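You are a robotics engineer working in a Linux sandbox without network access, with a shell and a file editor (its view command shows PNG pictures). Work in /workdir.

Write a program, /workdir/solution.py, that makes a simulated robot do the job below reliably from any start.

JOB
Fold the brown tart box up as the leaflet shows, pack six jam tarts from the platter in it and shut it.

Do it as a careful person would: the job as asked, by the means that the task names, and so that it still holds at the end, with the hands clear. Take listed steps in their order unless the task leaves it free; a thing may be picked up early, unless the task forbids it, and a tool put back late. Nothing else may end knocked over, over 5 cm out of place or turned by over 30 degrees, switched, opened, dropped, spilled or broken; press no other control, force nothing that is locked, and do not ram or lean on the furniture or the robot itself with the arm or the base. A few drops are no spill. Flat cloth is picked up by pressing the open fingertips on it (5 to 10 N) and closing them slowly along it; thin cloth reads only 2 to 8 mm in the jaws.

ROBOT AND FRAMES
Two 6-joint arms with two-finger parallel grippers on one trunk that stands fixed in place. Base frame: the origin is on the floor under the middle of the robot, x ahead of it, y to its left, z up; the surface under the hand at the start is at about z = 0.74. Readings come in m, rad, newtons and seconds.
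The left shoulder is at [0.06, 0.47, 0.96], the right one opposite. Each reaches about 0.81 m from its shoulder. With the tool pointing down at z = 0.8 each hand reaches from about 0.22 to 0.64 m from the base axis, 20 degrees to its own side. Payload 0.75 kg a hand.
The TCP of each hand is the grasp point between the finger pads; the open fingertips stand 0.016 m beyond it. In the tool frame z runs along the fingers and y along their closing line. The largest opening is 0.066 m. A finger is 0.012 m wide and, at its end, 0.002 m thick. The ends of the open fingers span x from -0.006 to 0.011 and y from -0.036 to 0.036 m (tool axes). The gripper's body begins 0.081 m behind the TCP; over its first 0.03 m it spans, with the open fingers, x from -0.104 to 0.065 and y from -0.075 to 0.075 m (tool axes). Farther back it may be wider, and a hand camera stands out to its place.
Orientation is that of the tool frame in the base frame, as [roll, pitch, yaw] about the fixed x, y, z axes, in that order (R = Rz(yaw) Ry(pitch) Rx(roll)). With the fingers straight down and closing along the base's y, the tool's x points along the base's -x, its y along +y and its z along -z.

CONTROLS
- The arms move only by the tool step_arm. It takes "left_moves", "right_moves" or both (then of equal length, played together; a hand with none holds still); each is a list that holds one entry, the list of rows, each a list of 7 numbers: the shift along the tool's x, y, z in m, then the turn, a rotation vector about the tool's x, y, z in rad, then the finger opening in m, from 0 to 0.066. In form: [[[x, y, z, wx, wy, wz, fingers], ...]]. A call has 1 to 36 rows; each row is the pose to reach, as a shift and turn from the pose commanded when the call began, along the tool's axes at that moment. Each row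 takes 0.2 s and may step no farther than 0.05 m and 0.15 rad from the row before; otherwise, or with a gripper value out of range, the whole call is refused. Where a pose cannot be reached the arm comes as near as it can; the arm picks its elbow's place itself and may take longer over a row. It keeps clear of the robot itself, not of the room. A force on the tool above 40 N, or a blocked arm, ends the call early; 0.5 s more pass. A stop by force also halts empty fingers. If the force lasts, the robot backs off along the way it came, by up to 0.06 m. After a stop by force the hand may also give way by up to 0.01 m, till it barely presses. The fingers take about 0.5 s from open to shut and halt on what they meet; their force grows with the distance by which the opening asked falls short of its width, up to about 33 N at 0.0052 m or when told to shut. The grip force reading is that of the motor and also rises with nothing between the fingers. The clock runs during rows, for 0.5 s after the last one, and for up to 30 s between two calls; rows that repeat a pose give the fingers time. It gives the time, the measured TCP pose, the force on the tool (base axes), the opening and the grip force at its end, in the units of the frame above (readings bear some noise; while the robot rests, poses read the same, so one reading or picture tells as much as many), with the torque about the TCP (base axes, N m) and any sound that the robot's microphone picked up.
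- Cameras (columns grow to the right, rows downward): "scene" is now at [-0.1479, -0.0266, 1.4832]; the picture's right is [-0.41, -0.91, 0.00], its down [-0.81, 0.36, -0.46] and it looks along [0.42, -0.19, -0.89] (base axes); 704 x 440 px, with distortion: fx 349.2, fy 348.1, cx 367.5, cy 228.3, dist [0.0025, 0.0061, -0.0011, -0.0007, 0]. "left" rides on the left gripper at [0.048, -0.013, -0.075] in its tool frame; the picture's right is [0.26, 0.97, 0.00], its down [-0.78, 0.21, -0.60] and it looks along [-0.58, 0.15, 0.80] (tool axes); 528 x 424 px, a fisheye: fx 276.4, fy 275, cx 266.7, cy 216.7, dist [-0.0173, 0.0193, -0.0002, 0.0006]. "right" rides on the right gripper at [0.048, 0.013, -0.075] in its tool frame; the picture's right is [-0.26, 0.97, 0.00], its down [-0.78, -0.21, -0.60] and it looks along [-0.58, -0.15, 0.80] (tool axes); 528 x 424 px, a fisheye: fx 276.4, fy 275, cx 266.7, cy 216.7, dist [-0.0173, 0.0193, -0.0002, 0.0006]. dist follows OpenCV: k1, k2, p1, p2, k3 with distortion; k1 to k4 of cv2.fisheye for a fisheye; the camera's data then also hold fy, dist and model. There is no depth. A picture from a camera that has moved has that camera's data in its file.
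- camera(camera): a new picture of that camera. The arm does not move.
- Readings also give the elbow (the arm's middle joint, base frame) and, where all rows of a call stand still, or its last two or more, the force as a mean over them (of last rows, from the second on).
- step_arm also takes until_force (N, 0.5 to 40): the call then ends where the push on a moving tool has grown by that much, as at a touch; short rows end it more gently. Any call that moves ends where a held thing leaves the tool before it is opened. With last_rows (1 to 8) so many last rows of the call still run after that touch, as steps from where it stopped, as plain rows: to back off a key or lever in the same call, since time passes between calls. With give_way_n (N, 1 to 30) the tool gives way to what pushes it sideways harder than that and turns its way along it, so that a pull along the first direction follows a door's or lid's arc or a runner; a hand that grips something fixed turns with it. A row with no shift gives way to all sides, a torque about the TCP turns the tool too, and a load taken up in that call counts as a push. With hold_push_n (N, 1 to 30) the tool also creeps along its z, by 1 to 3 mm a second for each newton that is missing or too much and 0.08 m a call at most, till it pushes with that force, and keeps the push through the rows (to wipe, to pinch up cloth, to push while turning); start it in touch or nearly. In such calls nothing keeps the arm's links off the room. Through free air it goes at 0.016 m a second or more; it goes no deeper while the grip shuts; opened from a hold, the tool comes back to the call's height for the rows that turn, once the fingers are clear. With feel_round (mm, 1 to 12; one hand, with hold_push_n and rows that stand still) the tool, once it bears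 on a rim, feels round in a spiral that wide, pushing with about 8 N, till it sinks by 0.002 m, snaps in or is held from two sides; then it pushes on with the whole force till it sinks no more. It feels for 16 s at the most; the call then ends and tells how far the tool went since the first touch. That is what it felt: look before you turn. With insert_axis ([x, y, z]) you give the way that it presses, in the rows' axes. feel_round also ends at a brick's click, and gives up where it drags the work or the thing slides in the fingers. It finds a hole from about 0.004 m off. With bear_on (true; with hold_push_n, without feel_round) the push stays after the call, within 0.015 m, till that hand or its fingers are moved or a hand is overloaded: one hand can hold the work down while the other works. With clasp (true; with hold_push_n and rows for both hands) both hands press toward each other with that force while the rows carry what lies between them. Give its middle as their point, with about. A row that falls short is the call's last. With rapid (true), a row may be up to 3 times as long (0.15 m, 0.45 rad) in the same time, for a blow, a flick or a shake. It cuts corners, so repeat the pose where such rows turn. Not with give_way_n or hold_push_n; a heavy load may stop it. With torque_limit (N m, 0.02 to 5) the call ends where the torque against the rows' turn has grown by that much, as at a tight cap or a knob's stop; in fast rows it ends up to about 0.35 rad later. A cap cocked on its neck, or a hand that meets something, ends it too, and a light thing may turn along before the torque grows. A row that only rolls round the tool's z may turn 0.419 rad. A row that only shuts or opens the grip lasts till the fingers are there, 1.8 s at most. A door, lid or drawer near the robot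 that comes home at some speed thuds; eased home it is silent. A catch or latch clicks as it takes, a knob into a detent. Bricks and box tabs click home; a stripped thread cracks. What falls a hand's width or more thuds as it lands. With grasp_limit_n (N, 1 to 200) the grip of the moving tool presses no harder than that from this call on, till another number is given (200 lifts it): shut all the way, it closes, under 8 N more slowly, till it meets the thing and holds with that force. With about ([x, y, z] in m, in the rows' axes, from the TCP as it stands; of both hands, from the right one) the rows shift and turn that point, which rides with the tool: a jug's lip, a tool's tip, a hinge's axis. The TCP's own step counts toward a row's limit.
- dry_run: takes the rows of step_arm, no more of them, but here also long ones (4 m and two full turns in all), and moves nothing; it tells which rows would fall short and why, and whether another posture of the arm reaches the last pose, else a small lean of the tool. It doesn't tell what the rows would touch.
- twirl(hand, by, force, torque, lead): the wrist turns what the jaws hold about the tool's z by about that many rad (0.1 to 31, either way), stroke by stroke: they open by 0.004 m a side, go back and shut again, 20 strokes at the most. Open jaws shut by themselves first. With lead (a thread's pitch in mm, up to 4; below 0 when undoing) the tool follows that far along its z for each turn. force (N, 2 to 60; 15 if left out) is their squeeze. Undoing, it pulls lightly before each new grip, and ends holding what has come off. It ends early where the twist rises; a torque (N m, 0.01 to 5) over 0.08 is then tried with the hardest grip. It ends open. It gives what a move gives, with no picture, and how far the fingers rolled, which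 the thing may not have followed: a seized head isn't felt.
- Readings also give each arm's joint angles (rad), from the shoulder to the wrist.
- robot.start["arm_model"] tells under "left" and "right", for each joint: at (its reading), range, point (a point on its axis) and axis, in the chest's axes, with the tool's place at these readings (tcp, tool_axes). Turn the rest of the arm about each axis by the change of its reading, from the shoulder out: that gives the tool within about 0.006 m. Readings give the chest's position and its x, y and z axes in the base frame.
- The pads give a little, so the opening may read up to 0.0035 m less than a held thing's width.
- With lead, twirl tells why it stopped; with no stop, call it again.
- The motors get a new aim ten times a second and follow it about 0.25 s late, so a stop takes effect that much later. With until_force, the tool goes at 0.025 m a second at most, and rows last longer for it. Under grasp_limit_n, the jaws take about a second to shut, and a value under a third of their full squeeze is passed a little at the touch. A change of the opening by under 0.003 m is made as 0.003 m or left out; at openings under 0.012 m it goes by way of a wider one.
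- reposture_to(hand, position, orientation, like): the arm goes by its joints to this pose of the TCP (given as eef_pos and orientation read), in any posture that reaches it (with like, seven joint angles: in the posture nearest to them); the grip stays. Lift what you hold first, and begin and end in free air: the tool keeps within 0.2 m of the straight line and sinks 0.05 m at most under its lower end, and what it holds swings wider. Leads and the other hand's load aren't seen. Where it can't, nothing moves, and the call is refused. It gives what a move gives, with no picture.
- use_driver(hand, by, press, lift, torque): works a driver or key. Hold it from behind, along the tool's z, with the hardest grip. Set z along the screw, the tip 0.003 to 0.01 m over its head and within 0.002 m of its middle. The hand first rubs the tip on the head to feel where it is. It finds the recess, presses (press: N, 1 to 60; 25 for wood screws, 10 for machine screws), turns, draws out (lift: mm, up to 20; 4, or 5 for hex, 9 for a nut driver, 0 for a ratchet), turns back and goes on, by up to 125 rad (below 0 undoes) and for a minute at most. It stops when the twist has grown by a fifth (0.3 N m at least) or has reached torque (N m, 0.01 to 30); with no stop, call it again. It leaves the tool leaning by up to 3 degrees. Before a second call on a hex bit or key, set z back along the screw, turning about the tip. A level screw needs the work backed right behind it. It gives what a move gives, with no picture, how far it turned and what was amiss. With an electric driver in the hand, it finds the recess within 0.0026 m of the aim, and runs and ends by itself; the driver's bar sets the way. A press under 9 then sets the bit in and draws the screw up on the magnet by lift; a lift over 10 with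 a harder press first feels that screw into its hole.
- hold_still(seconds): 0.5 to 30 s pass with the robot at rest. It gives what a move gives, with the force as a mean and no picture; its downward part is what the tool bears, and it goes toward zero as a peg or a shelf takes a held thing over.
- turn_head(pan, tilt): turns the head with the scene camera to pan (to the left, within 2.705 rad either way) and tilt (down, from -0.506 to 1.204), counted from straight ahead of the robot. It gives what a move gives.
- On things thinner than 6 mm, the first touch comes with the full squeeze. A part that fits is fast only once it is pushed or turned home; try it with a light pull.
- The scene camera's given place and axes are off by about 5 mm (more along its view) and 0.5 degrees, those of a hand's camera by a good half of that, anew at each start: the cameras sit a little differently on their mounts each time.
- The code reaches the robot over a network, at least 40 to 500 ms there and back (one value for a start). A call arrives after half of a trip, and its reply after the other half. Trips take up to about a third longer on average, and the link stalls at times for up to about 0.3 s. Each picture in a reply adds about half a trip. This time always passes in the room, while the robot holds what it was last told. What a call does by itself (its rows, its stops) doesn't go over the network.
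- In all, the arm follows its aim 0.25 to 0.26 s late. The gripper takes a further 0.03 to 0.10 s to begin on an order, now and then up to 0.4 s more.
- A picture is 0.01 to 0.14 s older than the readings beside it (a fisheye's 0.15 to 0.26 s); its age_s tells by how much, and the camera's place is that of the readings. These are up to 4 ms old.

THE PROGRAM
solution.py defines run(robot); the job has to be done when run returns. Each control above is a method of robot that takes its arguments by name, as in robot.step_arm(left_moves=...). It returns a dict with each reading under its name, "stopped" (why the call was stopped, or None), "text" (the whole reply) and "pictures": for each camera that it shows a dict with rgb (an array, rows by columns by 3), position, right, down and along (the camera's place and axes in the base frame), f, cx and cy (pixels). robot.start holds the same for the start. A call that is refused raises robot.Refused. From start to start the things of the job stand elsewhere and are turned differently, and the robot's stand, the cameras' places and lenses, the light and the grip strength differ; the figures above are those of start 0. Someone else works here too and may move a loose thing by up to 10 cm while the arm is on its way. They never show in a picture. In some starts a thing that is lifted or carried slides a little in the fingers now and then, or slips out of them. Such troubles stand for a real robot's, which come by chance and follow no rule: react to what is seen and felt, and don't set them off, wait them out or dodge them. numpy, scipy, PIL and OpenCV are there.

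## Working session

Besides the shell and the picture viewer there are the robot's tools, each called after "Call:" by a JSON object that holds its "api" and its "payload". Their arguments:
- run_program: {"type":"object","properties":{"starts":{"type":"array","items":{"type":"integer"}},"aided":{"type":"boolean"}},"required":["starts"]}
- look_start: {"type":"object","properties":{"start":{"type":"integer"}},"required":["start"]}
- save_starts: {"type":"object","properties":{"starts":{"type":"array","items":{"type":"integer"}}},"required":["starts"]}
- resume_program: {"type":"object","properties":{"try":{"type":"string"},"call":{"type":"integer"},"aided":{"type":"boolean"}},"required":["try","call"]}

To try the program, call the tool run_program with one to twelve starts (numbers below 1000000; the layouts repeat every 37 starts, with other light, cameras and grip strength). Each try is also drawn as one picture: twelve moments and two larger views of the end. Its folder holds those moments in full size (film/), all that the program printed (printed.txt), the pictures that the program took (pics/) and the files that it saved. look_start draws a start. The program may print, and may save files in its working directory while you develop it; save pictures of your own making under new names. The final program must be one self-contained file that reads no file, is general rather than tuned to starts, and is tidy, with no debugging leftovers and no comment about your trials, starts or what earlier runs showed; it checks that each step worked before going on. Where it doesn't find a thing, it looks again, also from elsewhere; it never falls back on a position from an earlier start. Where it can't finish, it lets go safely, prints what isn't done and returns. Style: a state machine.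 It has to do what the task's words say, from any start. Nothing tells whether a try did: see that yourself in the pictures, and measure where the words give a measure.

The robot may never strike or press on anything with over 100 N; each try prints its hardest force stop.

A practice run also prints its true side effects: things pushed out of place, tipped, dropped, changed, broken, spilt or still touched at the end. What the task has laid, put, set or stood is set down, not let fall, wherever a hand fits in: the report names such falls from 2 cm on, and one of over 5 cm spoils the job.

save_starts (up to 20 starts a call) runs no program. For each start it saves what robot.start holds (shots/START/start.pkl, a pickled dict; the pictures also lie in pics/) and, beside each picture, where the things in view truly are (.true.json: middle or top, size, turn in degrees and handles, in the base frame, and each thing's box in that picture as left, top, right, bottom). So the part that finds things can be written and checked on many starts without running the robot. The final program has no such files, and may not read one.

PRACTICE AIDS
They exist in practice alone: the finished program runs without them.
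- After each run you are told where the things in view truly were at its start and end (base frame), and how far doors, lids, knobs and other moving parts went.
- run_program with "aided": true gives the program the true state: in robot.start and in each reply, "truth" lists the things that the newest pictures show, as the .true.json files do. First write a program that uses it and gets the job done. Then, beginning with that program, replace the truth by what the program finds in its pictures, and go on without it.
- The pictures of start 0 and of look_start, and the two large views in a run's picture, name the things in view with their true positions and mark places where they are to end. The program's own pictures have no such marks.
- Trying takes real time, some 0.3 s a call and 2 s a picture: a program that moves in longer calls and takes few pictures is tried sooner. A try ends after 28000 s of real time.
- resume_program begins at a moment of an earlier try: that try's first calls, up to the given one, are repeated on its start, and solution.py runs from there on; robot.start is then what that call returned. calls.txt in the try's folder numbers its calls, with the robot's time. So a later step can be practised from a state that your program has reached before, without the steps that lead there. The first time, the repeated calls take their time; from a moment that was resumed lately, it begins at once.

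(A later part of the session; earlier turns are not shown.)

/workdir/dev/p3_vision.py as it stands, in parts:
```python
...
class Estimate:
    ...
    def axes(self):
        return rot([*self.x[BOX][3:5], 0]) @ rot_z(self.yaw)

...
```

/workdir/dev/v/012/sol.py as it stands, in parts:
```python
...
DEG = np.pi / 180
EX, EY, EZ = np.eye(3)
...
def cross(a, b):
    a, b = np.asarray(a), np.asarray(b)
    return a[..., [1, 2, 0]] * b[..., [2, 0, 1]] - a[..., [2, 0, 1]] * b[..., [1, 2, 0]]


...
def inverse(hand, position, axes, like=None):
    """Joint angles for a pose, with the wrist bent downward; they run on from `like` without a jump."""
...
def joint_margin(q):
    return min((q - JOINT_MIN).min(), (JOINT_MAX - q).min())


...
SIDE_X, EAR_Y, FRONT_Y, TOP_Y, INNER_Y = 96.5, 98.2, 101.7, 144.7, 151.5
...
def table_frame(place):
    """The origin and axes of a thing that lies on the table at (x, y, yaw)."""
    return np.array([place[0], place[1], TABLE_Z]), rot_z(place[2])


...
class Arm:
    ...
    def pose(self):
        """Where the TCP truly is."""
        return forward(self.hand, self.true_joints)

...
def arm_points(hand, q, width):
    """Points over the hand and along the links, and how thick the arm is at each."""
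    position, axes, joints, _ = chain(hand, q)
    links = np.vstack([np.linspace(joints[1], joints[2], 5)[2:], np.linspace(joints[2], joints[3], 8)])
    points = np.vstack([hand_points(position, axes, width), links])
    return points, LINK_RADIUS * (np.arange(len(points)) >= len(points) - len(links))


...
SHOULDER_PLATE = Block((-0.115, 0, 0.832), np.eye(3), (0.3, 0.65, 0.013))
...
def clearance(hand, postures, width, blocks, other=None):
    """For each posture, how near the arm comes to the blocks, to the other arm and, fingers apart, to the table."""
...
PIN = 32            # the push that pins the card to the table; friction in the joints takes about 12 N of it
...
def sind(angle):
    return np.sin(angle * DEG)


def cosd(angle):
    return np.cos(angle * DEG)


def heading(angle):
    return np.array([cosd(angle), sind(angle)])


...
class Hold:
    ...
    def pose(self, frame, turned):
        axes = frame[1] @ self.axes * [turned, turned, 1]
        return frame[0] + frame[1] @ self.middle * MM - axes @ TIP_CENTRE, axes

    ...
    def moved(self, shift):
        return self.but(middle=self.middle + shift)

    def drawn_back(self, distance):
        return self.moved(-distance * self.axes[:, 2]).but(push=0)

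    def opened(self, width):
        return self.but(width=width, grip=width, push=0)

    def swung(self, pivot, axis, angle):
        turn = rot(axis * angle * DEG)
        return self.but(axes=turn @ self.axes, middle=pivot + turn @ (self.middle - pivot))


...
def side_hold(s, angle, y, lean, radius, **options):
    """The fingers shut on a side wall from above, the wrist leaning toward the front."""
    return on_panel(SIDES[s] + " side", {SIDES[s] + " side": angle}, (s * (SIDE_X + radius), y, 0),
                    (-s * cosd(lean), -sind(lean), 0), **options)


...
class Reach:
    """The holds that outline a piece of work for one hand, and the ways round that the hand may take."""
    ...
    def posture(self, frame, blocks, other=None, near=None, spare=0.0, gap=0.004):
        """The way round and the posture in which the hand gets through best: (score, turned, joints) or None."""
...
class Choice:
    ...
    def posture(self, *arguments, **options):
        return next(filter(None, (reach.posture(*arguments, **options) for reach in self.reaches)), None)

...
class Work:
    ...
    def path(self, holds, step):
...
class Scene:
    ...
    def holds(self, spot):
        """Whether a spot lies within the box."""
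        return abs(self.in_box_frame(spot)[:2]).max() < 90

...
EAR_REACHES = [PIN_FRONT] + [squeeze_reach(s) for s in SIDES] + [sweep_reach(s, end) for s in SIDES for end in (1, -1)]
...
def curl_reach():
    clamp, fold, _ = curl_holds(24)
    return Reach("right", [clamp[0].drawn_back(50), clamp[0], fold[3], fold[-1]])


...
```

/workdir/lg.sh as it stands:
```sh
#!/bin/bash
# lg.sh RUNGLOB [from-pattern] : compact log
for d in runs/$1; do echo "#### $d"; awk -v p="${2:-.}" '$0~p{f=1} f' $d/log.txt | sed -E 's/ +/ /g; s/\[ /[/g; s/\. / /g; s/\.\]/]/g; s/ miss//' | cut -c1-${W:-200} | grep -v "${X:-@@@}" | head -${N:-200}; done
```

```bash
cd /workdir; X="move_box\|let_go" N=90 W=160 ./lg.sh "149_start8"
```

```text
#### runs/149_start8
 251 366.1 resumed /workdir/runs/148_start8/ck/0251_366.1_break_creases.pkl 366.1
 254 371.2 fit sr [100 96] at [409.5 -212.2 -7.1] err [-0.5 0.8 -0.1] fs69/70 ffe63/63 fbe85/85 ns69 nfe63 nbe86/87
 257 376.1 do r take_card 1351 [-0.8 -0.2 -0.3] w 2.0/0 sq 20 F [-4 -2 0]
 261 380.4 fit sr [100 93] at [424.8 -274.4 -3.6] err [-0.2 0.6 0.4] fs69/69 ffe63/63 fbe85/85 ns69 nfe63 nbe86/87
 261 380.4 TRIAL 82 17 -14 0 (20, 40) 0 0
 265 388.5 fit sr [100 75] at [424.5 -274.2 -3.6] err [-0.5 0.8 0.4] fs69 ffe63/63 fbe85 ns69/69 nfe63/64 nbe86/87
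 266 390.3 do r trial 10 [-1 -0.6 -0.1] w 29.1/28 sq 0 F [-1 -2 1]
 271 395.9 do r take_card 1351 [2.1 -1.7 -0.1] w 2.2/0 sq 20 F [1 0 4]
 272 397.1 do r trial 14 [0.5 0.3 1.6] w 2.2/0 sq 21 F [-1 -3 2]
 273 397.1 TRUE at 10 nfe64 ns76 fro7 top1 inn0 nbe87 ffe63 fs69 [424 -271 -5 9]
 274 398.4 do r trial 14 [0.2 -0.3 0.8] w 2.2/0 sq 20 F [-2 -4 2]
 275 398.4 TRUE at 20 nfe64 ns76 fro8 top2 inn1 nbe87 ffe63 fs69 [426 -262 -3 11]
 276 399.6 do r trial 14 [0.4 -0.6 0.9] w 2.2/0 sq 20 F [-1 -3 2]
 277 399.6 TRUE at 30 nfe64 ns77 fro8 top2 inn2 nbe87 ffe63 fs69 [430 -251 -1 12]
 278 401.3 do r trial 16 [0.6 1 1.6] w 2.5/0 sq 20 F [2 3 -2]
 281 403.5 fit sr [100 74] at [429.7 -257.9 -0.5] err [-1.3 1.1 0.5] fs69 ffe63/63 fbe85 ns69/69 nfe64/64 nbe86/87
 281 403.5 TRIAL 82 8 -14 0 (20, 40) 0 0
 284 405.7 fit sr [100 74] at [429.5 -258.3 -0.4] err [-1.5 0.7 0.6] fs69 ffe63/63 fbe85 ns69/69 nfe64/64 nbe86/87
 285 407.6 do r trial 10 [-1.5 -0.3 -0.1] w 28.3/28 sq 0 F [-1 -2 2]
 289 412.2 do r take_card 1351 [0.6 0.1 0.5] w 2.2/0 sq 20 F [3 2 0]
 290 413.4 do r trial 14 [1.3 0.3 0.6] w 2.2/0 sq 20 F [-1 -2 2]
 291 413.4 TRUE at 10 nfe64 ns75 fro6 top1 inn1 nbe87 ffe63 fs69 [430 -256 -1 7]
 292 414.7 do r trial 14 [0.3 0.6 1 ] w 2.2/0 sq 20 F [-1 -2 2]
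 293 414.7 TRUE at 20 nfe64 ns76 fro7 top2 inn1 nbe87 ffe63 fs69 [431 -248 0 10]
 294 416.0 do r trial 14 [0.9 0 1.2] w 2.2/0 sq 20 F [-2 -4 2]
 295 416.0 TRUE at 30 nfe64 ns76 fro9 top3 inn2 nbe87 ffe63 fs69 [433 -240 1 14]
 296 417.6 do r trial 16 [2 2.2 2.3] w 2.2/0 sq 20 F [2 3 -1]
 299 419.8 fit sr [100 72] at [434.9 -242.8 2.6] err [-1.1 1.2 -0.4] fs69 ffe63/63 fbe85 ns69/69 nfe61/62 nbe86/87
 302 424.1 fit sr [100 60] at [434.9 -243.1 2.6] err [-1.1 0.9 -0.4] fs69/69 ffe63/63 fbe85/85 ns69 nfe61 nbe86/87
 308 431.9 do r take_card 1351 [-0.4 0.6 0.2] w 2.0/0 sq 20 F [7 0 0]
 312 435.9 fit sr [100 63] at [425.1 -275.7 -3.3] err [-0.9 0.3 -0.3] fs69/69 ffe63/63 fbe85/85 ns69 nfe61 nbe86/87
 312 435.9 TRIAL 88 8 -14 0 (20, 40) 0 0
 315 440.3 fit sr [100 72] at [425.4 -275.3 -3.3] err [-0.6 0.7 -0.3] fs69/69 ffe63/63 fbe85 ns69/69 nfe61/62 nbe86/87
 316 442.3 do r trial 10 [-0.2 -0.3 -1.8] w 29.1/28 sq 0 F [-3 -1 2]
 319 446.0 do r take_card 1351 [0.3 0.8 1.2] w 2.2/0 sq 20 F [1 2 0]
 320 447.2 do r trial 14 [0.8 0.5 1.5] w 2.2/0 sq 20 F [-2 -4 2]
 321 447.2 TRUE at 10 nfe62 ns75 fro7 top1 inn1 ffe63 nbe87 fs69 [425 -274 -4 9]
 322 448.4 do r trial 14 [1.3 0.3 2 ] w 2.2/0 sq 20 F [-0 -3 2]
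 323 448.4 TRUE at 20 nfe51 ns75 fro10 top2 inn1 ffe63 nbe87 fs69 [427 -268 -4 13]
 324 449.7 do r trial 14 [2.4 -0.5 2.7] w 2.2/0 sq 20 F [-2 -5 4]
 325 449.7 TRUE at 30 nfe35 ns74 fro13 top3 inn1 ffe63 nbe87 fs69 [430 -260 -3 18]
 326 451.4 do r trial 16 [0.9 0.4 1.3] w 2.2/0 sq 20 F [2 3 -1]
 329 453.5 fit sr [100 72] at [429.8 -263.9 -0.8] err [-1.2 1.1 0.2] fs69/69 ffe63/63 fbe85 ns69/69 nfe50/49 nbe86/87
 329 453.5 TRIAL 86 17 -14 0 (20, 40) 0 3
 332 455.9 fit sr [100 74] at [429.9 -263.8 -0.8] err [-1.1 1.2 0.2] fs69/69 ffe63/63 fbe85 ns69/69 nfe50/49 nbe86/87
 333 457.9 do r trial 10 [0.4 -0.4 -0.2] w 28.3/28 sq 0 F [-1 -2 2]
 334 459.7 do r take_card 1351 [2.2 0.2 0.3] w 2.2/0 sq 21 F [-2 -2 2]
 335 460.9 do r trial 14 [1.1 0.5 1 ] w 2.2/0 sq 20 F [-2 -3 2]
 336 460.9 TRUE at 10 nfe50 ns75 fro5 top2 inn2 nbe87 ffe63 fs69 [430 -262 -2 10]
 337 462.1 do r trial 14 [1.2 0.4 2.3] w 2.2/0 sq 20 F [-1 -3 1]
 338 462.1 TRUE at 20 nfe50 ns75 fro9 top4 inn3 nbe87 ffe63 fs69 [430 -255 -2 15]
 339 463.5 do r trial 14 [1.5 -0.2 1.1] w 2.2/0 sq 20 F [-1 -3 3]
 340 463.5 TRUE at 30 nfe50 ns76 fro9 top3 inn2 ffe63 nbe87 fs69 [434 -244 1 15]
 341 465.2 do r trial 16 [1.2 1 1.4] w 2.2/0 sq 20 F [2 3 -2]
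 344 467.4 fit sr [100 73] at [434.6 -250.2 1.7] err [-1.4 0.8 -0.3] fs69 ffe63/63 fbe85 ns69/69 nfe50/50 nbe86/87
 344 467.4 == break_creases
 344 467.4 stopped by harness
```

```bash
cd /workdir; cat src/g_room.py; sed -n 1,183p src/l_front.py
```

```text
# ---------------------------------------------------------------- keeping clear

def lattice(low, high, spacing=25):
    """Points (m) over the faces of a block that is given in mm."""
    ticks = [np.linspace(a, b, int(abs(b - a) / spacing) + 2) for a, b in zip(low, high)]
    points = np.array(list(itertools.product(*ticks)))
    return points[((points == low) | (points == high)).any(1)] * MM


HAND_BODY = np.vstack([lattice((-21, -76, -99), (28, 76, -76)), lattice((-40, -28, -135), (10, 28, -99), 40),
                       lattice((-115, -22, -135), (-62, 22, -95)), lattice((42, -23, -92), (63, 23, -71), 50),
                       lattice((-25, -30, -215), (25, 30, -160), 60)])
FINGER = np.array([(x0 + (x1 - x0) * t, y0 + (y1 - y0) * t, 16.2 - 68.2 * t) for t in (0, 0.15, 0.3, 0.5, 0.75, 1)
                   for x0, x1 in ((-1, -29), (9.3, 26)) for y0, y1 in ((0, 4), (3, 26))]) * MM
TIP_CENTRE = np.array([4.15, 0, 16.2]) * MM
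LINK_RADIUS = 0.035


def hand_points(position, axes, width):
    finger = FINGER + [0, width / 2, 0]
    return position + np.vstack([finger, finger * [1, -1, 1], HAND_BODY]) @ axes.T


def arm_points(hand, q, width):
    """Points over the hand and along the links, and how thick the arm is at each."""
    position, axes, joints, _ = chain(hand, q)
    links = np.vstack([np.linspace(joints[1], joints[2], 5)[2:], np.linspace(joints[2], joints[3], 8)])
    points = np.vstack([hand_points(position, axes, width), links])
    return points, LINK_RADIUS * (np.arange(len(points)) >= len(points) - len(links))


class Block:
    """An obstacle."""

    def __init__(self, centre, axes, half):
        self.centre, self.axes, self.half = np.asarray(centre, float), axes, np.asarray(half, float)

    def distance(self, points):
        beyond = abs((points - self.centre) @ self.axes) - self.half
        return np.linalg.norm(np.maximum(beyond, 0), axis=-1) + np.minimum(beyond.max(-1), 0)


class Tart:
    """A tart that stands at a spot, as an obstacle."""

    def __init__(self, spot):
        self.spot = spot

    def distance(self, points):
        offset = points - self.spot - TART_HEIGHT / 2 * EZ
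        beyond = np.stack([np.hypot(offset[..., 0], offset[..., 1]) - TART_RADIUS,
                           abs(offset[..., 2]) - TART_HEIGHT / 2], -1)
        return np.linalg.norm(np.maximum(beyond, 0), axis=-1) + np.minimum(beyond.max(-1), 0)


TABLE = Block((0, 0, TABLE_Z - 0.5), np.eye(3), (2, 2, 0.5))
SHOULDER_PLATE = Block((-0.115, 0, 0.832), np.eye(3), (0.3, 0.65, 0.013))


def box_blocks(poses):
    blocks = []
    for name, (r, t) in poses.items():
        low, high = PANELS[name].outline.min(0), PANELS[name].outline.max(0)
        blocks.append(Block(t + r @ [*(low + high) / 2, 0], r, [*(high - low) / 2, HALF_CARD]))
    return blocks


def box_points(poses):
    """Points along the edges of the box's panels."""
    return np.vstack([EDGE_POINT[EDGE_PANEL == i][::3] @ poses[name][0].T + poses[name][1]
                      for i, name in enumerate(NAMES)])


def clearance(hand, postures, width, blocks, other=None):
    """For each posture, how near the arm comes to the blocks, to the other arm and, fingers apart, to the table."""
    arms = [arm_points(hand, q, w) for q, w in zip(postures, np.broadcast_to(width, len(postures)))]
    points, thick = np.array([a[0] for a in arms]), arms[0][1]
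    gaps = np.min([block.distance(points) for block in blocks], axis=0)
    body = slice(2 * len(FINGER), None)
    gaps[:, body] = np.minimum(gaps[:, body], points[:, body, 2] - TABLE_Z)
    if other is not None:
        apart, nearest = cKDTree(other[0]).query(points)
        gaps = np.minimum(gaps, apart - other[1][nearest] - 0.012)
    return (gaps - thick).min(1)


def find_route(hand, start, goal, width, blocks, other):
    """A free way between two postures: direct, or drawn back or raised at the ends, or by way of a rest pose."""
    def lead_outs(q):
        position, axes = forward(hand, q)
        ways = [[]]
        for shift in (-0.05 * axes[:, 2], 0.07 * EZ, 0.07 * EZ - 0.05 * axes[:, 2], 0.16 * EZ,
                      0.14 * EZ - 0.08 * unit((position - shoulder(hand)) * [1, 1, 0])):
            way = follow(hand, q, line((position, axes), (position + shift, axes), 0.04))
            if way is not None and abs(np.diff([q] + way, axis=0)).max() < 0.5:
                ways.append(way)
        return ways

    ends = clearance(hand, [start, goal], width, blocks, other)
    high = [inverse(hand, np.array([x, SIDE[hand] * y, 1.06]), DOWN) for x, y in ((0.33, 0.4), (0.3, 0.2))]
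    routes = []
    for out, back, via in itertools.product(lead_outs(start), lead_outs(goal), [None] + high):
        a, b = ([start] + out)[-1], ([goal] + back)[-1]
        stops = [a, b] if via is None else [a, np.r_[via[:3], (a[3] + b[3]) / 2, via[4], (a[5] + b[5]) / 2], b]
        length = len(out) + len(back) + 9 * abs(np.diff(stops, axis=0)).max(1).sum()
        routes.append((length, out, stops, ([goal] + back)[-2::-1] if back else []))
    routes.sort(key=lambda route: route[0])
    for berth, (_, out, stops, back) in itertools.product((0.03, 0.015), routes):
        route = out + [q for a, b in zip(stops, stops[1:]) for q in swing(hand, a, b)] + back
        growth = np.arange(len(route)) * berth / 7.5
        needed = np.minimum(berth, np.minimum(ends[0] + growth, ends[1] + growth[::-1]) - 0.002)
        if (clearance(hand, route, width, blocks, other) > needed).all():
            return route
    raise Trouble(f"the {hand} hand finds no free way")
# ---------------------------------------------------------------- the double front wall

# The left hand rolls the curled flap up and over with one fingertip, pushes the near side wall in with the other,
# and then turns about the first until it stands astride the wall.  A row holds the front, top and inner folds,
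# the fingertip's radius on the inner wall and its x, the hand's lean outward and sideways, its twist, the opening,
# the push on the inner wall and the push across the box.
ROLL = np.array([(15, 1, 57, 20, -66, 37, 10, 2, 66, 0, 0),
                 (19, 3, 75, 20, -66, 33, 16, 6, 66, 2, 0),
                 (32, 5, 84, 20, -66, 26, 26, 13, 66, 3.5, 0),
                 (60, 6, 87, 20, -65, 16, 34, 18, 66, 4, 0),
                 (61, 6, 87, 20, -62, 16, 36, 18, 42, 4, 1.2),
                 (90, 6, 88, 20, -62, 16, 34, 18, 42, 5, 1.2),
                 (90, 9, 105, 22, -62, 17, 28, 20, 41, 7, 1.2),
                 (90, 9, 107, 23, -62, 18, 24, 15, 62, 7, 0),
                 (90, 9, 107, 23, -62, 22, 18, -30, 66, 7, 0),
                 (90, 9, 107, 23, -62, 26, 14, -90, 66, 7, 0),
                 (90, 9, 110, 23, -62, 27, 14, -90, 34, 7, 0)])
# Then it closes on the wall: the top and inner folds, the radius, the leans, the outer pad's gap and the push.
TUCK = np.array([(9, 110, 25, 27, 14, 4, 7), (15, 130, 26, 22, 15, 1, 8), (30, 135, 26, 13, 18, 0, 8),
                 (57, 123, 26, 5, 21, 1, 7), (57, 123, 22, 4, 21, 1, 10)])


def on_inner_wall(front, top, inner, radius):
    """The y and z of a point on the inner wall's outer face."""
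    total = front + top + inner
    return ((FRONT_Y, 1.5) + 43 * heading(front) + 6.8 * heading(front + top) + radius * heading(total)
            + 1.5 * heading(total - 90))


def roll_hold(front, top, inner, radius, x, out, side, twist, width, push, across, lead=0):
    total = front + top + inner
    along, closing = -unit([-np.tan(side * DEG), np.tan(out * DEG), 1]), rot_z(twist * DEG) @ EX
    normal = np.r_[0, heading(total - 90)]
    tip = np.r_[x, on_inner_wall(front, top, inner, radius)]
    tip += (lead + 5 * abs(tool_axes(along, closing)[:, 0] @ normal)) * normal
    return Hold(tip, along, closing, width, 1, push=np.r_[across, push * heading(min(total + 78, 262))])


def tuck_hold(top, inner, radius, out, side, gap, push):
    (y, z), (along, closing) = on_inner_wall(90, top, inner, radius), leaning(out, side)
    return Hold((-62, y, z), along, -closing, (FRONT_Y + 1.5 + gap - y) / cosd(out), 1, push=-push * EZ)


def astride(width, x=-50, z=9, gap=0, out=7, side=23, **options):
    """The left fingers astride the front wall, with the outer pad's end at a gap from it."""
    along, closing = leaning(out, side)
    return Hold((x, FRONT_Y + 1.5 + gap, z), along, -closing, width, -1, **options)


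def ridge_hold(z, push=0):
    """Both right fingertips side by side on the front wall's top."""
    return Hold((48, FRONT_Y - 4.7, z), -unit([np.tan(6 * DEG), np.tan(2 * DEG), 1]), rot_z(122 * DEG) @ EY, 12,
                push=push)


def far_side_reach(y, lean):
    first = side_hold(1, 78, y, lean, 13).opened(26)
    return Reach("right", [first.drawn_back(55), first, side_hold(1, 91, y, lean, 13)])


FAR_SIDE = Choice(far_side_reach, ((-35, -18), (-45, -25), (-30, -35)))


def front_reaches():
    """The right hand on the far side wall, the left one on the front flap, the right one on the ridge."""
    first = roll_hold(*ROLL[0], lead=12)
    return [FAR_SIDE,
            Reach("left", [first.drawn_back(55), first] + [roll_hold(*row) for row in ROLL[2:]]
                  + [tuck_hold(*TUCK[-1]), astride(38, gap=6), astride(30, gap=6).drawn_back(70)]),
            Reach("right", [ridge_hold(100), ridge_hold(45)])]


def through(rows, hold, count=5):
    return [hold(*row) for a, b in zip(rows, rows[1:]) for row in [*blend(a, b, count), b]]


def roll_rows(angles):
    """The rows of the roll, begun from the folds as they stand."""
    rows = ROLL.copy()
    rows[0, :3] = [angles[fold] for fold in ("front", "top", "inner")]
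    rows[1:, :3] = np.maximum(rows[1:, :3], rows[0, :3] + (2, 0, 8))
    for lean in (5, 6, 7):
        rows[:3, lean] = np.interp(rows[:3, :3].sum(1), ROLL[:4, :3].sum(1), ROLL[:4, lean])
    return rows


def roll_front_wall(scene):
    """Raises the front wall over the ears and folds its inner wall down; returns the left hand, which clamps both."""
    grip, reach = FAR_SIDE.pick(scene)

    def far_side_hold(angle):
        return side_hold(1, angle, *grip, 13, push=36)

    scene.park("left")
    right, side = Work(scene, reach), max(scene.angles["far side"] + 4, 75)
    right.approach(far_side_hold(side).opened(26).drawn_back(55))
    right.arrive(far_side_hold(side).opened(26))
    right.take_card(far_side_hold(side))
    right.do([far_side_hold(side)] * 2, rest=2)

    left = Work(scene, front_reaches()[1])
    left.approach(roll_hold(*roll_rows(scene.angles)[0], lead=12).drawn_back(55))
    rows = roll_rows(scene.angles)
    left.arrive(roll_hold(*rows[0], lead=12))
    scene.expect({"front": (50, 15), "top": (15, 15), "inner": (75, 15)})
    left.do(through(rows[:4], roll_hold, 4))
    right.frame = left.frame
    right.do([far_side_hold(a) for a in steps(side, 91, 5)])
    left.do(through(rows[3:7], roll_hold, 4))
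    left.do(through(rows[6:], roll_hold))
    left.do(through(TUCK[:4], tuck_hold), 12)
    last = tuck_hold(*TUCK[-1])
    left.do([last.but(grip=19)] * 2 + [last.but(grip=0)] * 5)
    for _ in range(5):
        if left.width > 10.5:
            left.do([last.but(grip=0)] * 5)
    if not 7 < left.width < 17:
        raise Trouble("the inner wall didn't fold down against the front wall")
    right.do([far_side_hold(90)], rest=0)
    right.let_go(26, 55)
    scene.expect({"front": (90, 1), "top": (55, 3), "inner": (123, 3), "far side": (88, 2), "near side": (87, 2),
                  "far front ear": (90, 1), "near front ear": (90, 1)})
    return left


class RidgePress:
    """The right hand pressing on the front wall's narrow top, steered so that it stays there."""

    def __init__(self, scene):
        self.work, self.offset = Work(scene, front_reaches()[2]), np.zeros(3)
        self.work.approach(ridge_hold(100), look=False)

    def land(self):
        self.work.look(5 * MM)
        self.work.arrive(ridge_hold(57))
        self.offset[:] = 0
        self.press(12, 22, 30)

    def press(self, *pushes):
        for push in pushes:
            hold = ridge_hold(47.5, push)
            self.work.do([hold.moved(self.offset)] * 2)
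            tip = self.work.fingertip()
            if tip[2] < 42:
                self.work.do([hold.but(push=0).moved(-8 * EY), ridge_hold(100)], rest=2)
                raise Slip("the right hand slid off the front wall")
            self.offset[:2] = np.clip(self.offset[:2] - 0.8 * (tip - hold.middle)[:2], -5, 5)

    def lift(self):
        self.work.do([ridge_hold(47.5, 16).moved(self.offset), ridge_hold(52), ridge_hold(100)], rest=2)


def latch_front_wall(scene, left):
    """Works the tabs down into their slots; True once they have clicked home.

    While the right hand presses, each squeeze of the left brings the tabs over the slots and each easing lets
    them sink."""
    ridge, firm = RidgePress(scene), astride(9.8, out=3, grip=0)
    scene.rig.heard = ""
    for landing in range(3):
        try:
            ridge.land()
            left.frame = scene.frame
            if landing == 0:
                width = left.width + 6
                left.do([astride(width, -62, 24, out=4, side=21)] * 3)
                left.do([astride(width, x, z, 1, 3, push=-5 * EZ) for x, z in ((-56, 16), (-50, 9))], rest=2)
            for pushes in ((37, 44), (44,), (48,), (52,), (52,)):
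                if "click" not in scene.rig.heard:
                    left.do([firm] * 6)
                    ridge.press(*pushes)
                    left.do([astride(12, out=3)] * 4)
            if "click" in scene.rig.heard:
                left.do([astride(30, gap=8)] * 3)
                ridge.press(48, 54)
                ridge.lift()
                left.do([astride(30, gap=8).drawn_back(70)], rest=2)
                return True
            left.do([firm] * 6)
            ridge.lift()
        except Slip:
            left.do([left.last.but(grip=0)] * 4)
    return False
```

```bash
cd /workdir; python build.py /tmp/sol.py; cd /tmp; cat > /tmp/f1.py <<'E'
import sys;sys.path.insert(0,'/tmp')
from sol import *
def tf(y,lean,a): return side_hold(-1,76,y,lean,17).swung((0,FRONT_Y,1.5),-EX,a)
def rr(y,lean,most=52):
    f=tf(y,lean,0).opened(28);return Reach('right',[f.drawn_back(50),f,tf(y,lean,most/2),tf(y,lean,most)])
def pr(lean,bearing,x):
    way = np.r_[heading(bearing), 0]
    pin = Hold((x, 121, 3.5), -(cosd(lean) * EZ + sind(lean) * way), cross(way, EZ), 10, push=PIN)
    return Reach("left", [pin.drawn_back(80), pin])
B=[SHOULDER_PLATE]
for x in (0.39,0.425,0.45):
  for y in (-0.15,-0.21,-0.25,-0.275):
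    for yaw in (-20,-6,8):
        fr=table_frame((x,y,yaw*DEG));out=''
        pin=None
        for px in (30,0):
          for lean,b in itertools.product((34,42,26),(110,125,95)):
            r=pr(lean,b,px);p=r.posture(fr,B,spare=0.004)
            if p and not pin: pin=(px,lean,b,inverse('left',*r.holds[1].pose(fr,p[1]),p[2]))
        other=arm_points('left',pin[3],0.01) if pin else None
        for yy,lean in ((20,-25),(20,-35),(0,-20),(-20,-14),(-20,-25),(-20,-35),(-40,-25)):
            r=rr(yy,lean);a=r.posture(fr,B,spare=0.004);b=r.posture(fr,B,other,spare=0.004,gap=0.015)
            out+=' %s%s'%('R' if a else '-','o' if b else '-')
        print(x,y,yaw,pin and pin[:3],out,'curl',bool(curl_reach().posture(fr,B,spare=0.004)),'ears',all(r.posture(fr,B,spare=0.004) for r in EAR_REACHES))
E
python /tmp/f1.py
```

```text
0.39 -0.15 -20 (30, 34, 110)  -- -- -- -- -- -- -- curl False ears False
0.39 -0.15 -6 (30, 34, 110)  -- -- -- -- -- -- -- curl False ears True
0.39 -0.15 8 (30, 34, 110)  -- R- -- -- R- R- R- curl False ears True
0.39 -0.21 -20 (30, 42, 125)  -- -- -- -- -- -- -- curl False ears False
0.39 -0.21 -6 (30, 34, 110)  -- -- -- -- -- -- -- curl False ears True
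0.39 -0.21 8 (30, 34, 110)  -- R- -- -- -- R- R- curl True ears True
0.39 -0.25 -20 None  -- -- -- -- -- -- -- curl False ears False
0.39 -0.25 -6 (30, 42, 125)  -- -- -- -- -- -- -- curl True ears True
0.39 -0.25 8 (30, 34, 110)  -- R- -- -- R- R- R- curl True ears True
0.39 -0.275 -20 None  -- -- -- -- -- -- -- curl False ears False
0.39 -0.275 -6 (0, 42, 125)  -- -- -- -- -- -- -- curl True ears True
0.39 -0.275 8 (30, 42, 110)  -- R- -- -- R- R- R- curl True ears True
0.425 -0.15 -20 (30, 34, 125)  -- -- -- -- -- -- -- curl False ears False
0.425 -0.15 -6 (30, 34, 110)  -- -- -- Ro -- -- -- curl False ears False
0.425 -0.15 8 (30, 34, 110)  Ro Ro -- Ro Ro Ro Ro curl False ears False
0.425 -0.21 -20 (0, 42, 125)  -- -- -- R- -- -- -- curl False ears True
0.425 -0.21 -6 (30, 34, 125)  -- -- -- -- -- -- -- curl False ears True
0.425 -0.21 8 (30, 34, 110)  Ro Ro Ro -- Ro Ro Ro curl False ears True
0.425 -0.25 -20 None  -- -- -- Ro -- -- -- curl False ears False
0.425 -0.25 -6 (0, 42, 125)  -- -- -- -- -- R- -- curl False ears True
0.425 -0.25 8 (30, 42, 110)  Ro Ro Ro -- Ro Ro Ro curl True ears True
0.425 -0.275 -20 None  -- -- -- -- -- -- -- curl False ears False
0.425 -0.275 -6 None  -- -- -- -- -- Ro -- curl True ears False
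0.425 -0.275 8 (0, 42, 110)  R- R- R- R- R- Ro Ro curl True ears True
0.45 -0.15 -20 (30, 42, 125)  -- -- -- -- -- -- -- curl False ears False
0.45 -0.15 -6 (30, 34, 110)  -- -- -- Ro -- -- -- curl False ears False
0.45 -0.15 8 (30, 34, 110)  Ro Ro Ro Ro Ro Ro Ro curl False ears False
0.45 -0.21 -20 None  -- -- -- Ro -- -- -- curl False ears True
0.45 -0.21 -6 (30, 42, 125)  -- -- -- -- -- Ro Ro curl False ears True
0.45 -0.21 8 (30, 34, 110)  Ro Ro Ro Ro Ro Ro Ro curl False ears True
0.45 -0.25 -20 None  -- -- -- Ro -- -- -- curl False ears False
0.45 -0.25 -6 None  -- Ro -- -- -- Ro -- curl False ears False
0.45 -0.25 8 (0, 42, 110)  R- R- R- R- R- Ro Ro curl True ears True
0.45 -0.275 -20 None  -- -- -- -- -- -- -- curl False ears False
0.45 -0.275 -6 None  -- Ro -- -- -- Ro Ro curl False ears False
0.45 -0.275 8 None  Ro Ro Ro Ro Ro Ro Ro curl True ears False
```

```bash
cd /tmp; sed -n 55,122p /workdir/src/a_geometry.py | grep -n "LIMIT\|RANGE\|WRIST_TO_TCP" ; cat > /tmp/f2.py <<'E'
import sys;sys.path.insert(0,'/tmp')
from sol import *
np.set_printoptions(precision=2,suppress=True,linewidth=200)
def tf(y,lean,a,side=76): return side_hold(-1,side,y,lean,17).swung((0,FRONT_Y,1.5),-EX,a)
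for place in ((0.425,-0.21,-6),(0.425,-0.275,-3)):
  fr=table_frame((*place[:2],place[2]*DEG))
  for y,lean in ((82,-14),(20,-25),(20,-35)):
    for t in (1,-1):
        q=None;out=[]
        for a in (0,25,50):
            q=inverse('right',*tf(y,lean,a).pose(fr,t),q) if q is not None else inverse('right',*tf(y,lean,a).pose(fr,t))
            out.append('%s m%.2f c%.0f'%(q,joint_margin(q),1000*clearance('right',[q],0.003,[SHOULDER_PLATE])[0]))
        print(place,y,lean,t,*out)
E
python /tmp/f2.py
```

```text
14:WRIST_TO_TCP = 0.1998
32:    return wrist + r5[:, 2] * WRIST_TO_TCP, r5, points, axes
42:    w = position - axes[:, 2] * WRIST_TO_TCP - shoulder(hand)
(0.425, -0.21, -6) 82 -14 1 [ 0.95  0.48  2.02 -0.26  0.33  2.83] m0.22 c44 [ 1.05  0.65  1.61 -0.35  0.98  2.86] m0.19 c52 [ 1.12  0.98  1.06 -0.42  1.61  2.76] m0.24 c56
(0.425, -0.21, -6) 82 -14 -1 [ 0.96  0.48  1.99 -0.26  0.35 -0.31] m0.74 c44 [ 1.06  0.67  1.57 -0.35  1.   -0.28] m0.55 c52 [ 1.13  1.01  1.01 -0.42  1.63 -0.39] m0.21 c41
(0.425, -0.21, -6) 20 -25 1 [0.76 0.37 2.33 2.   0.12 0.41] m0.77 c38 [ 0.94  0.38  1.99 -0.3   0.67  2.74] m0.31 c53 [ 1.06  0.63  1.49 -0.38  1.34  2.73] m0.32 c63
(0.425, -0.21, -6) 20 -25 -1 [ 0.78  0.37  2.32  1.85  0.1  -2.57] m0.48 c38 [ 0.95  0.39  1.96 -0.3   0.69 -0.39] m0.83 c53 [ 1.07  0.66  1.46 -0.37  1.35 -0.4 ] m0.56 c62
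(0.425, -0.21, -6) 20 -35 1 [ 0.67  0.41  2.4   2.33  0.38 -0.02] m0.70 c35 [ 0.88  0.32  2.11 -0.14  0.45  2.55] m0.50 c52 [ 1.02  0.53  1.64 -0.32  1.13  2.69] m0.36 c67
(0.425, -0.21, -6) 20 -35 -1 [ 0.69  0.4   2.39  2.32  0.36 -3.12] m-0.07 c38 [ 0.89  0.33  2.09 -0.15  0.46 -0.57] m0.89 c52 [ 1.03  0.55  1.61 -0.31  1.14 -0.45] m0.67 c67
(0.425, -0.275, -3) 82 -14 1 [ 0.81  0.36  2.25 -0.12  0.19  2.52] m0.53 c42 [ 0.98  0.5   1.91 -0.42  0.81  2.82] m0.23 c45 [ 1.08  0.77  1.51 -0.48  1.37  2.79] m0.26 c46
(0.425, -0.275, -3) 82 -14 -1 [ 0.83  0.37  2.22 -0.14  0.21 -0.59] m0.85 c42 [ 0.99  0.52  1.89 -0.41  0.82 -0.32] m0.70 c45 [ 1.09  0.79  1.48 -0.48  1.38 -0.35] m0.43 c41
(0.425, -0.275, -3) 20 -25 1 [0.54 0.3  2.49 1.96 0.25 0.19] m0.61 c38 [ 0.81  0.25  2.22 -0.31  0.54  2.59] m0.46 c50 [ 1.    0.46  1.82 -0.44  1.17  2.7 ] m0.35 c57
(0.425, -0.275, -3) 20 -25 -1 [ 0.57  0.3   2.48  1.92  0.23 -2.88] m0.17 c38 [ 0.83  0.26  2.2  -0.31  0.55 -0.54] m0.90 c50 [ 1.01  0.48  1.79 -0.43  1.17 -0.43] m0.74 c57
(0.425, -0.275, -3) 20 -35 1 [ 0.41  0.37  2.53  2.07  0.5  -0.05] m0.57 c35 [ 0.72  0.2   2.31 -0.02  0.35  2.23] m0.79 c51 [ 0.94  0.36  1.93 -0.37  0.98  2.62] m0.43 c63
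(0.425, -0.275, -3) 20 -35 -1 [0.44 0.35 2.52 2.06 0.48 3.13] m-0.08 c38 [ 0.74  0.21  2.29 -0.03  0.36  5.41] m-2.36 c51 [ 0.95  0.38  1.91 -0.36  0.98  5.77] m-2.72 c62
```

```bash
cd /tmp; sed -i 's/for yy,lean in (.*):$/for yy,lean in ((10,-12),(10,-3),(-20,-8),(-20,0),(-20,8),(-50,-5),(-50,3),(-50,12)):/' f1.py; sed -i 's/for px in (30,0):/for px in (0,):/' f1.py; python f1.py
```

```text
0.39 -0.15 -20 (0, 34, 110)  -- -- -- -- -- -- -- -- curl False ears False
0.39 -0.15 -6 (0, 34, 110)  -- -- -- -- -- -- -- -- curl False ears True
0.39 -0.15 8 (0, 34, 110)  -- -- R- -- -- R- R- -- curl False ears True
0.39 -0.21 -20 (0, 34, 110)  -- R- -- -- -- -- -- -- curl False ears False
0.39 -0.21 -6 (0, 34, 110)  -- -- -- -- -- -- -- -- curl False ears True
0.39 -0.21 8 (0, 34, 110)  -- -- -- -- -- R- R- -- curl True ears True
0.39 -0.25 -20 None  -- R- -- -- R- -- -- -- curl False ears False
0.39 -0.25 -6 (0, 34, 110)  -- -- -- -- -- -- -- -- curl True ears True
0.39 -0.25 8 (0, 34, 110)  -- -- -- -- -- -- R- -- curl True ears True
0.39 -0.275 -20 None  -- R- -- -- R- -- -- -- curl False ears False
0.39 -0.275 -6 (0, 42, 125)  -- -- -- -- -- -- -- -- curl True ears True
0.39 -0.275 8 (0, 34, 110)  -- -- -- -- -- -- R- -- curl True ears True
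0.425 -0.15 -20 (0, 34, 110)  -- -- -- -- -- -- -- -- curl False ears False
0.425 -0.15 -6 (0, 34, 110)  R- -- R- R- -- R- R- -- curl False ears False
0.425 -0.15 8 (0, 34, 110)  R- R- R- R- R- R- R- R- curl False ears False
0.425 -0.21 -20 (0, 42, 125)  R- -- R- -- -- R- -- -- curl False ears True
0.425 -0.21 -6 (0, 34, 110)  R- R- R- R- R- R- R- R- curl False ears True
0.425 -0.21 8 (0, 34, 110)  R- R- R- R- R- R- R- R- curl False ears True
0.425 -0.25 -20 None  Ro Ro Ro Ro -- Ro Ro -- curl False ears False
0.425 -0.25 -6 (0, 42, 125)  -- R- R- R- R- R- R- R- curl False ears True
0.425 -0.25 8 (0, 34, 110)  -- R- -- R- R- -- R- R- curl True ears True
0.425 -0.275 -20 None  Ro Ro Ro Ro Ro Ro Ro Ro curl False ears False
0.425 -0.275 -6 None  -- Ro Ro Ro Ro Ro Ro Ro curl True ears False
0.425 -0.275 8 (0, 42, 110)  -- R- -- R- R- -- R- R- curl True ears True
0.45 -0.15 -20 (0, 34, 110)  -- -- -- -- -- -- -- -- curl False ears False
0.45 -0.15 -6 (0, 34, 110)  R- -- R- -- -- R- -- -- curl False ears False
0.45 -0.15 8 (0, 34, 110)  R- R- R- R- R- R- R- R- curl False ears False
0.45 -0.21 -20 None  Ro -- Ro -- -- Ro -- -- curl False ears True
0.45 -0.21 -6 (0, 34, 110)  R- R- R- R- R- R- R- R- curl False ears True
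0.45 -0.21 8 (0, 34, 110)  R- R- R- R- R- R- R- R- curl False ears True
0.45 -0.25 -20 None  Ro Ro Ro Ro -- Ro Ro -- curl False ears False
0.45 -0.25 -6 None  Ro Ro Ro Ro Ro Ro Ro Ro curl False ears False
0.45 -0.25 8 (0, 42, 110)  R- R- R- R- R- R- R- R- curl True ears True
0.45 -0.275 -20 None  Ro Ro Ro Ro Ro Ro Ro Ro curl False ears False
0.45 -0.275 -6 None  -- Ro Ro Ro Ro Ro Ro Ro curl False ears False
0.45 -0.275 8 None  Ro Ro Ro Ro Ro Ro Ro Ro curl True ears False
```

```bash
cd /tmp; cat > /tmp/f1.py <<'E'
import sys;sys.path.insert(0,'/tmp')
from sol import *
def tf(y,l0,l1,a):
    h=side_hold(-1,76,y,l0+(l1-l0)*a/50,27).swung((0,FRONT_Y,1.5),-EX,a);return h.moved(10*h.axes[:,2])
def rr(y,l0,l1,most=50):
    f=tf(y,l0,l1,0).opened(28);return Reach('right',[f.drawn_back(50),f,tf(y,l0,l1,most/2),tf(y,l0,l1,most)])
def pr(lean,bearing,x):
    way = np.r_[heading(bearing), 0]
    pin = Hold((x, 121, 3.5), -(cosd(lean) * EZ + sind(lean) * way), cross(way, EZ), 10, push=PIN)
    return Reach("left", [pin.drawn_back(80), pin])
B=[SHOULDER_PLATE]
for x in (0.39,0.425,0.45):
  for y in (-0.15,-0.21,-0.25):
    for yaw in (-20,-6,8):
        fr=table_frame((x,y,yaw*DEG));out=''
        for px in (0,30):
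          pin=None
          for lean,b in itertools.product((34,42,26),(110,125,95)):
            r=pr(lean,b,px);p=r.posture(fr,B,spare=0.004)
            if p and not pin: pin=(px,lean,b,inverse('left',*r.holds[1].pose(fr,p[1]),p[2]))
          if not pin: continue
          other=arm_points('left',pin[3],0.01);out+=' %s'%(pin[:3],)
          for yy,l0,l1 in ((0,5,-30),(-30,5,-30),(-30,15,-30),(-30,-5,-30),(-50,10,-25),(-30,10,-35)):
            r=rr(yy,l0,l1);a=r.posture(fr,B,spare=0.004);b=r.posture(fr,B,other,spare=0.004,gap=0.01)
            out+=' %s%s'%('R' if a else '-','o' if b else '-')
        print(x,y,yaw,out)
E
python /tmp/f1.py
```

```text
0.39 -0.15 -20  (0, 34, 110) R- -- R- -- -- -- (30, 34, 110) R- -- R- -- -- --
0.39 -0.15 -6  (0, 34, 110) -- -- -- -- -- -- (30, 34, 110) -- -- -- -- -- --
0.39 -0.15 8  (0, 34, 110) -- -- -- R- -- -- (30, 34, 110) -- -- -- R- -- --
0.39 -0.21 -20  (0, 34, 110) R- -- R- -- -- -- (30, 42, 125) R- -- R- -- -- --
0.39 -0.21 -6  (0, 34, 110) -- -- -- -- -- -- (30, 34, 110) -- -- -- -- -- --
0.39 -0.21 8  (0, 34, 110) -- -- -- R- -- -- (30, 34, 110) -- -- -- R- -- --
0.39 -0.25 -20 
0.39 -0.25 -6  (0, 34, 110) -- -- -- -- -- -- (30, 42, 125) -- -- -- -- -- --
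0.39 -0.25 8  (0, 34, 110) -- -- -- -- -- -- (30, 34, 110) -- -- -- -- -- --
0.425 -0.15 -20  (0, 34, 110) R- Ro R- Ro Ro Ro (30, 34, 125) Ro R- R- R- R- Ro
0.425 -0.15 -6  (0, 34, 110) R- Ro R- Ro Ro Ro (30, 34, 110) Ro Ro Ro Ro Ro Ro
0.425 -0.15 8  (0, 34, 110) R- Ro Ro Ro Ro Ro (30, 34, 110) Ro Ro Ro Ro Ro Ro
0.425 -0.21 -20  (0, 42, 125) R- Ro R- Ro Ro R-
0.425 -0.21 -6  (0, 34, 110) R- Ro R- Ro Ro Ro (30, 34, 125) Ro Ro Ro Ro Ro Ro
0.425 -0.21 8  (0, 34, 110) R- Ro Ro Ro Ro Ro (30, 34, 110) Ro Ro Ro Ro Ro Ro
0.425 -0.25 -20 
0.425 -0.25 -6  (0, 42, 125) R- Ro R- Ro Ro Ro
0.425 -0.25 8  (0, 34, 110) R- Ro Ro Ro Ro Ro (30, 42, 110) Ro Ro Ro Ro Ro Ro
0.45 -0.15 -20  (0, 34, 110) R- Ro R- Ro Ro Ro (30, 42, 125) Ro Ro Ro Ro Ro Ro
0.45 -0.15 -6  (0, 34, 110) R- Ro Ro Ro Ro Ro (30, 34, 110) Ro Ro Ro Ro Ro Ro
0.45 -0.15 8  (0, 34, 110) R- Ro Ro Ro Ro Ro (30, 34, 110) Ro Ro Ro Ro Ro Ro
0.45 -0.21 -20 
0.45 -0.21 -6  (0, 34, 110) R- Ro Ro Ro Ro Ro (30, 42, 125) Ro Ro Ro Ro Ro Ro
0.45 -0.21 8  (0, 34, 110) R- Ro Ro Ro Ro Ro (30, 34, 110) Ro Ro Ro Ro Ro Ro
0.45 -0.25 -20 
0.45 -0.25 -6 
0.45 -0.25 8  (0, 42, 110) Ro Ro Ro Ro Ro Ro
```

```bash
cd /tmp; cat > /tmp/f1.py <<'E'
import sys;sys.path.insert(0,'/tmp')
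from sol import *
def tf(s,y,l0,a):
    h=side_hold(s,76,y,l0+(-30-l0)*a/50,27).swung((0,FRONT_Y,1.5),-EX,a);return h.moved(10*h.axes[:,2])
def rr(s,y,l0,most=50):
    f=tf(s,y,l0,0).opened(28);return Reach('right',[f.drawn_back(50),f,tf(s,y,l0,most/2),tf(s,y,l0,most)])
def pr(lean,bearing,x=0):
    way = np.r_[heading(bearing), 0]
    pin = Hold((x, 118, 3.5), -(cosd(lean) * EZ + sind(lean) * way), cross(way, EZ), 10, push=PIN)
    return Reach("left", [pin.drawn_back(80), pin])
B=[SHOULDER_PLATE]
for x in (0.375,0.39,0.405,0.425,0.45):
  for y in (-0.15,-0.21,-0.25):
    for yaw in (-20,-6,8):
        fr=table_frame((x,y,yaw*DEG));out=''
        pin=None
        for lean,b in itertools.product((18,26,34,42),(120,100,140)):
            r=pr(lean,b);p=r.posture(fr,B,spare=0.004)
            if p and not pin: pin=(lean,b,inverse('left',*r.holds[1].pose(fr,p[1]),p[2]))
        if not pin: continue
        other=arm_points('left',pin[2],0.01);out+=' %s'%(pin[:2],)
        for o in ((-1,-40,5),(-1,-40,-8),(-1,-40,18),(-1,-55,5),(1,-40,-10),(1,-40,-25),(1,-10,-25)):
            r=rr(*o);a=r.posture(fr,B,spare=0.004);b=r.posture(fr,B,other,spare=0.004,gap=0.006)
            out+=' %s%s'%('R' if a else '-','o' if b else '-')
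        print(x,y,yaw,out)
E
python /tmp/f1.py
```

```text
0.375 -0.15 -20  (18, 120) -- -- -- -- -- -- --
0.375 -0.15 -6  (18, 120) -- -- -- -- -- -- --
0.375 -0.15 8  (18, 120) -- -- -- -- -- -- --
0.375 -0.21 -20  (26, 120) -- -- -- -- Ro Ro Ro
0.375 -0.21 -6  (18, 120) -- -- -- -- R- R- --
0.375 -0.21 8  (18, 120) -- -- -- -- Ro Ro --
0.375 -0.25 -20  (42, 120) -- -- -- -- Ro Ro Ro
0.375 -0.25 -6  (34, 120) -- -- -- -- Ro Ro R-
0.375 -0.25 8  (26, 120) -- -- -- -- Ro Ro Ro
0.39 -0.15 -20  (18, 120) -- -- -- -- -- -- --
0.39 -0.15 -6  (18, 120) -- -- -- -- -- -- --
0.39 -0.15 8  (18, 120) -- Ro -- R- -- -- --
0.39 -0.21 -20  (34, 120) -- -- -- -- Ro Ro --
0.39 -0.21 -6  (18, 120) -- -- -- -- -- -- --
0.39 -0.21 8  (18, 120) -- -- -- R- -- -- --
0.39 -0.25 -20  (42, 140) -- -- -- -- Ro Ro Ro
0.39 -0.25 -6  (34, 120) -- -- -- -- Ro Ro R-
0.39 -0.25 8  (26, 120) -- -- -- R- Ro Ro Ro
0.405 -0.15 -20  (18, 120) R- -- R- R- -- -- --
0.405 -0.15 -6  (18, 120) Ro Ro R- Ro -- -- --
0.405 -0.15 8  (18, 120) Ro Ro Ro Ro -- -- --
0.405 -0.21 -20  (34, 120) Ro -- R- R- -- -- --
0.405 -0.21 -6  (26, 120) Ro Ro R- Ro -- -- --
0.405 -0.21 8  (18, 120) Ro -- Ro Ro -- -- --
0.405 -0.25 -6  (34, 120) Ro -- R- Ro Ro Ro --
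0.405 -0.25 8  (34, 120) Ro -- Ro Ro Ro Ro --
0.425 -0.15 -20  (18, 140) R- R- R- R- -- -- --
0.425 -0.15 -6  (18, 120) Ro Ro R- Ro -- -- --
0.425 -0.15 8  (18, 120) Ro Ro Ro Ro -- -- --
0.425 -0.21 -20  (34, 140) R- R- R- R- -- -- --
0.425 -0.21 -6  (26, 120) Ro Ro R- Ro -- -- --
0.425 -0.21 8  (26, 120) Ro Ro Ro Ro -- -- --
0.425 -0.25 -6  (42, 120) Ro Ro R- Ro -- -- --
0.425 -0.25 8  (34, 120) Ro -- Ro Ro -- -- --
0.45 -0.15 -20  (26, 120) R- R- R- Ro -- -- --
0.45 -0.15 -6  (18, 120) Ro Ro Ro Ro -- -- --
0.45 -0.15 8  (18, 120) Ro Ro Ro Ro -- -- --
0.45 -0.21 -20  (42, 140) R- R- R- R- -- -- --
0.45 -0.21 -6  (34, 120) Ro Ro Ro Ro -- -- --
0.45 -0.21 8  (26, 120) Ro Ro Ro Ro -- -- --
0.45 -0.25 8  (42, 120) Ro Ro Ro Ro -- -- --
```

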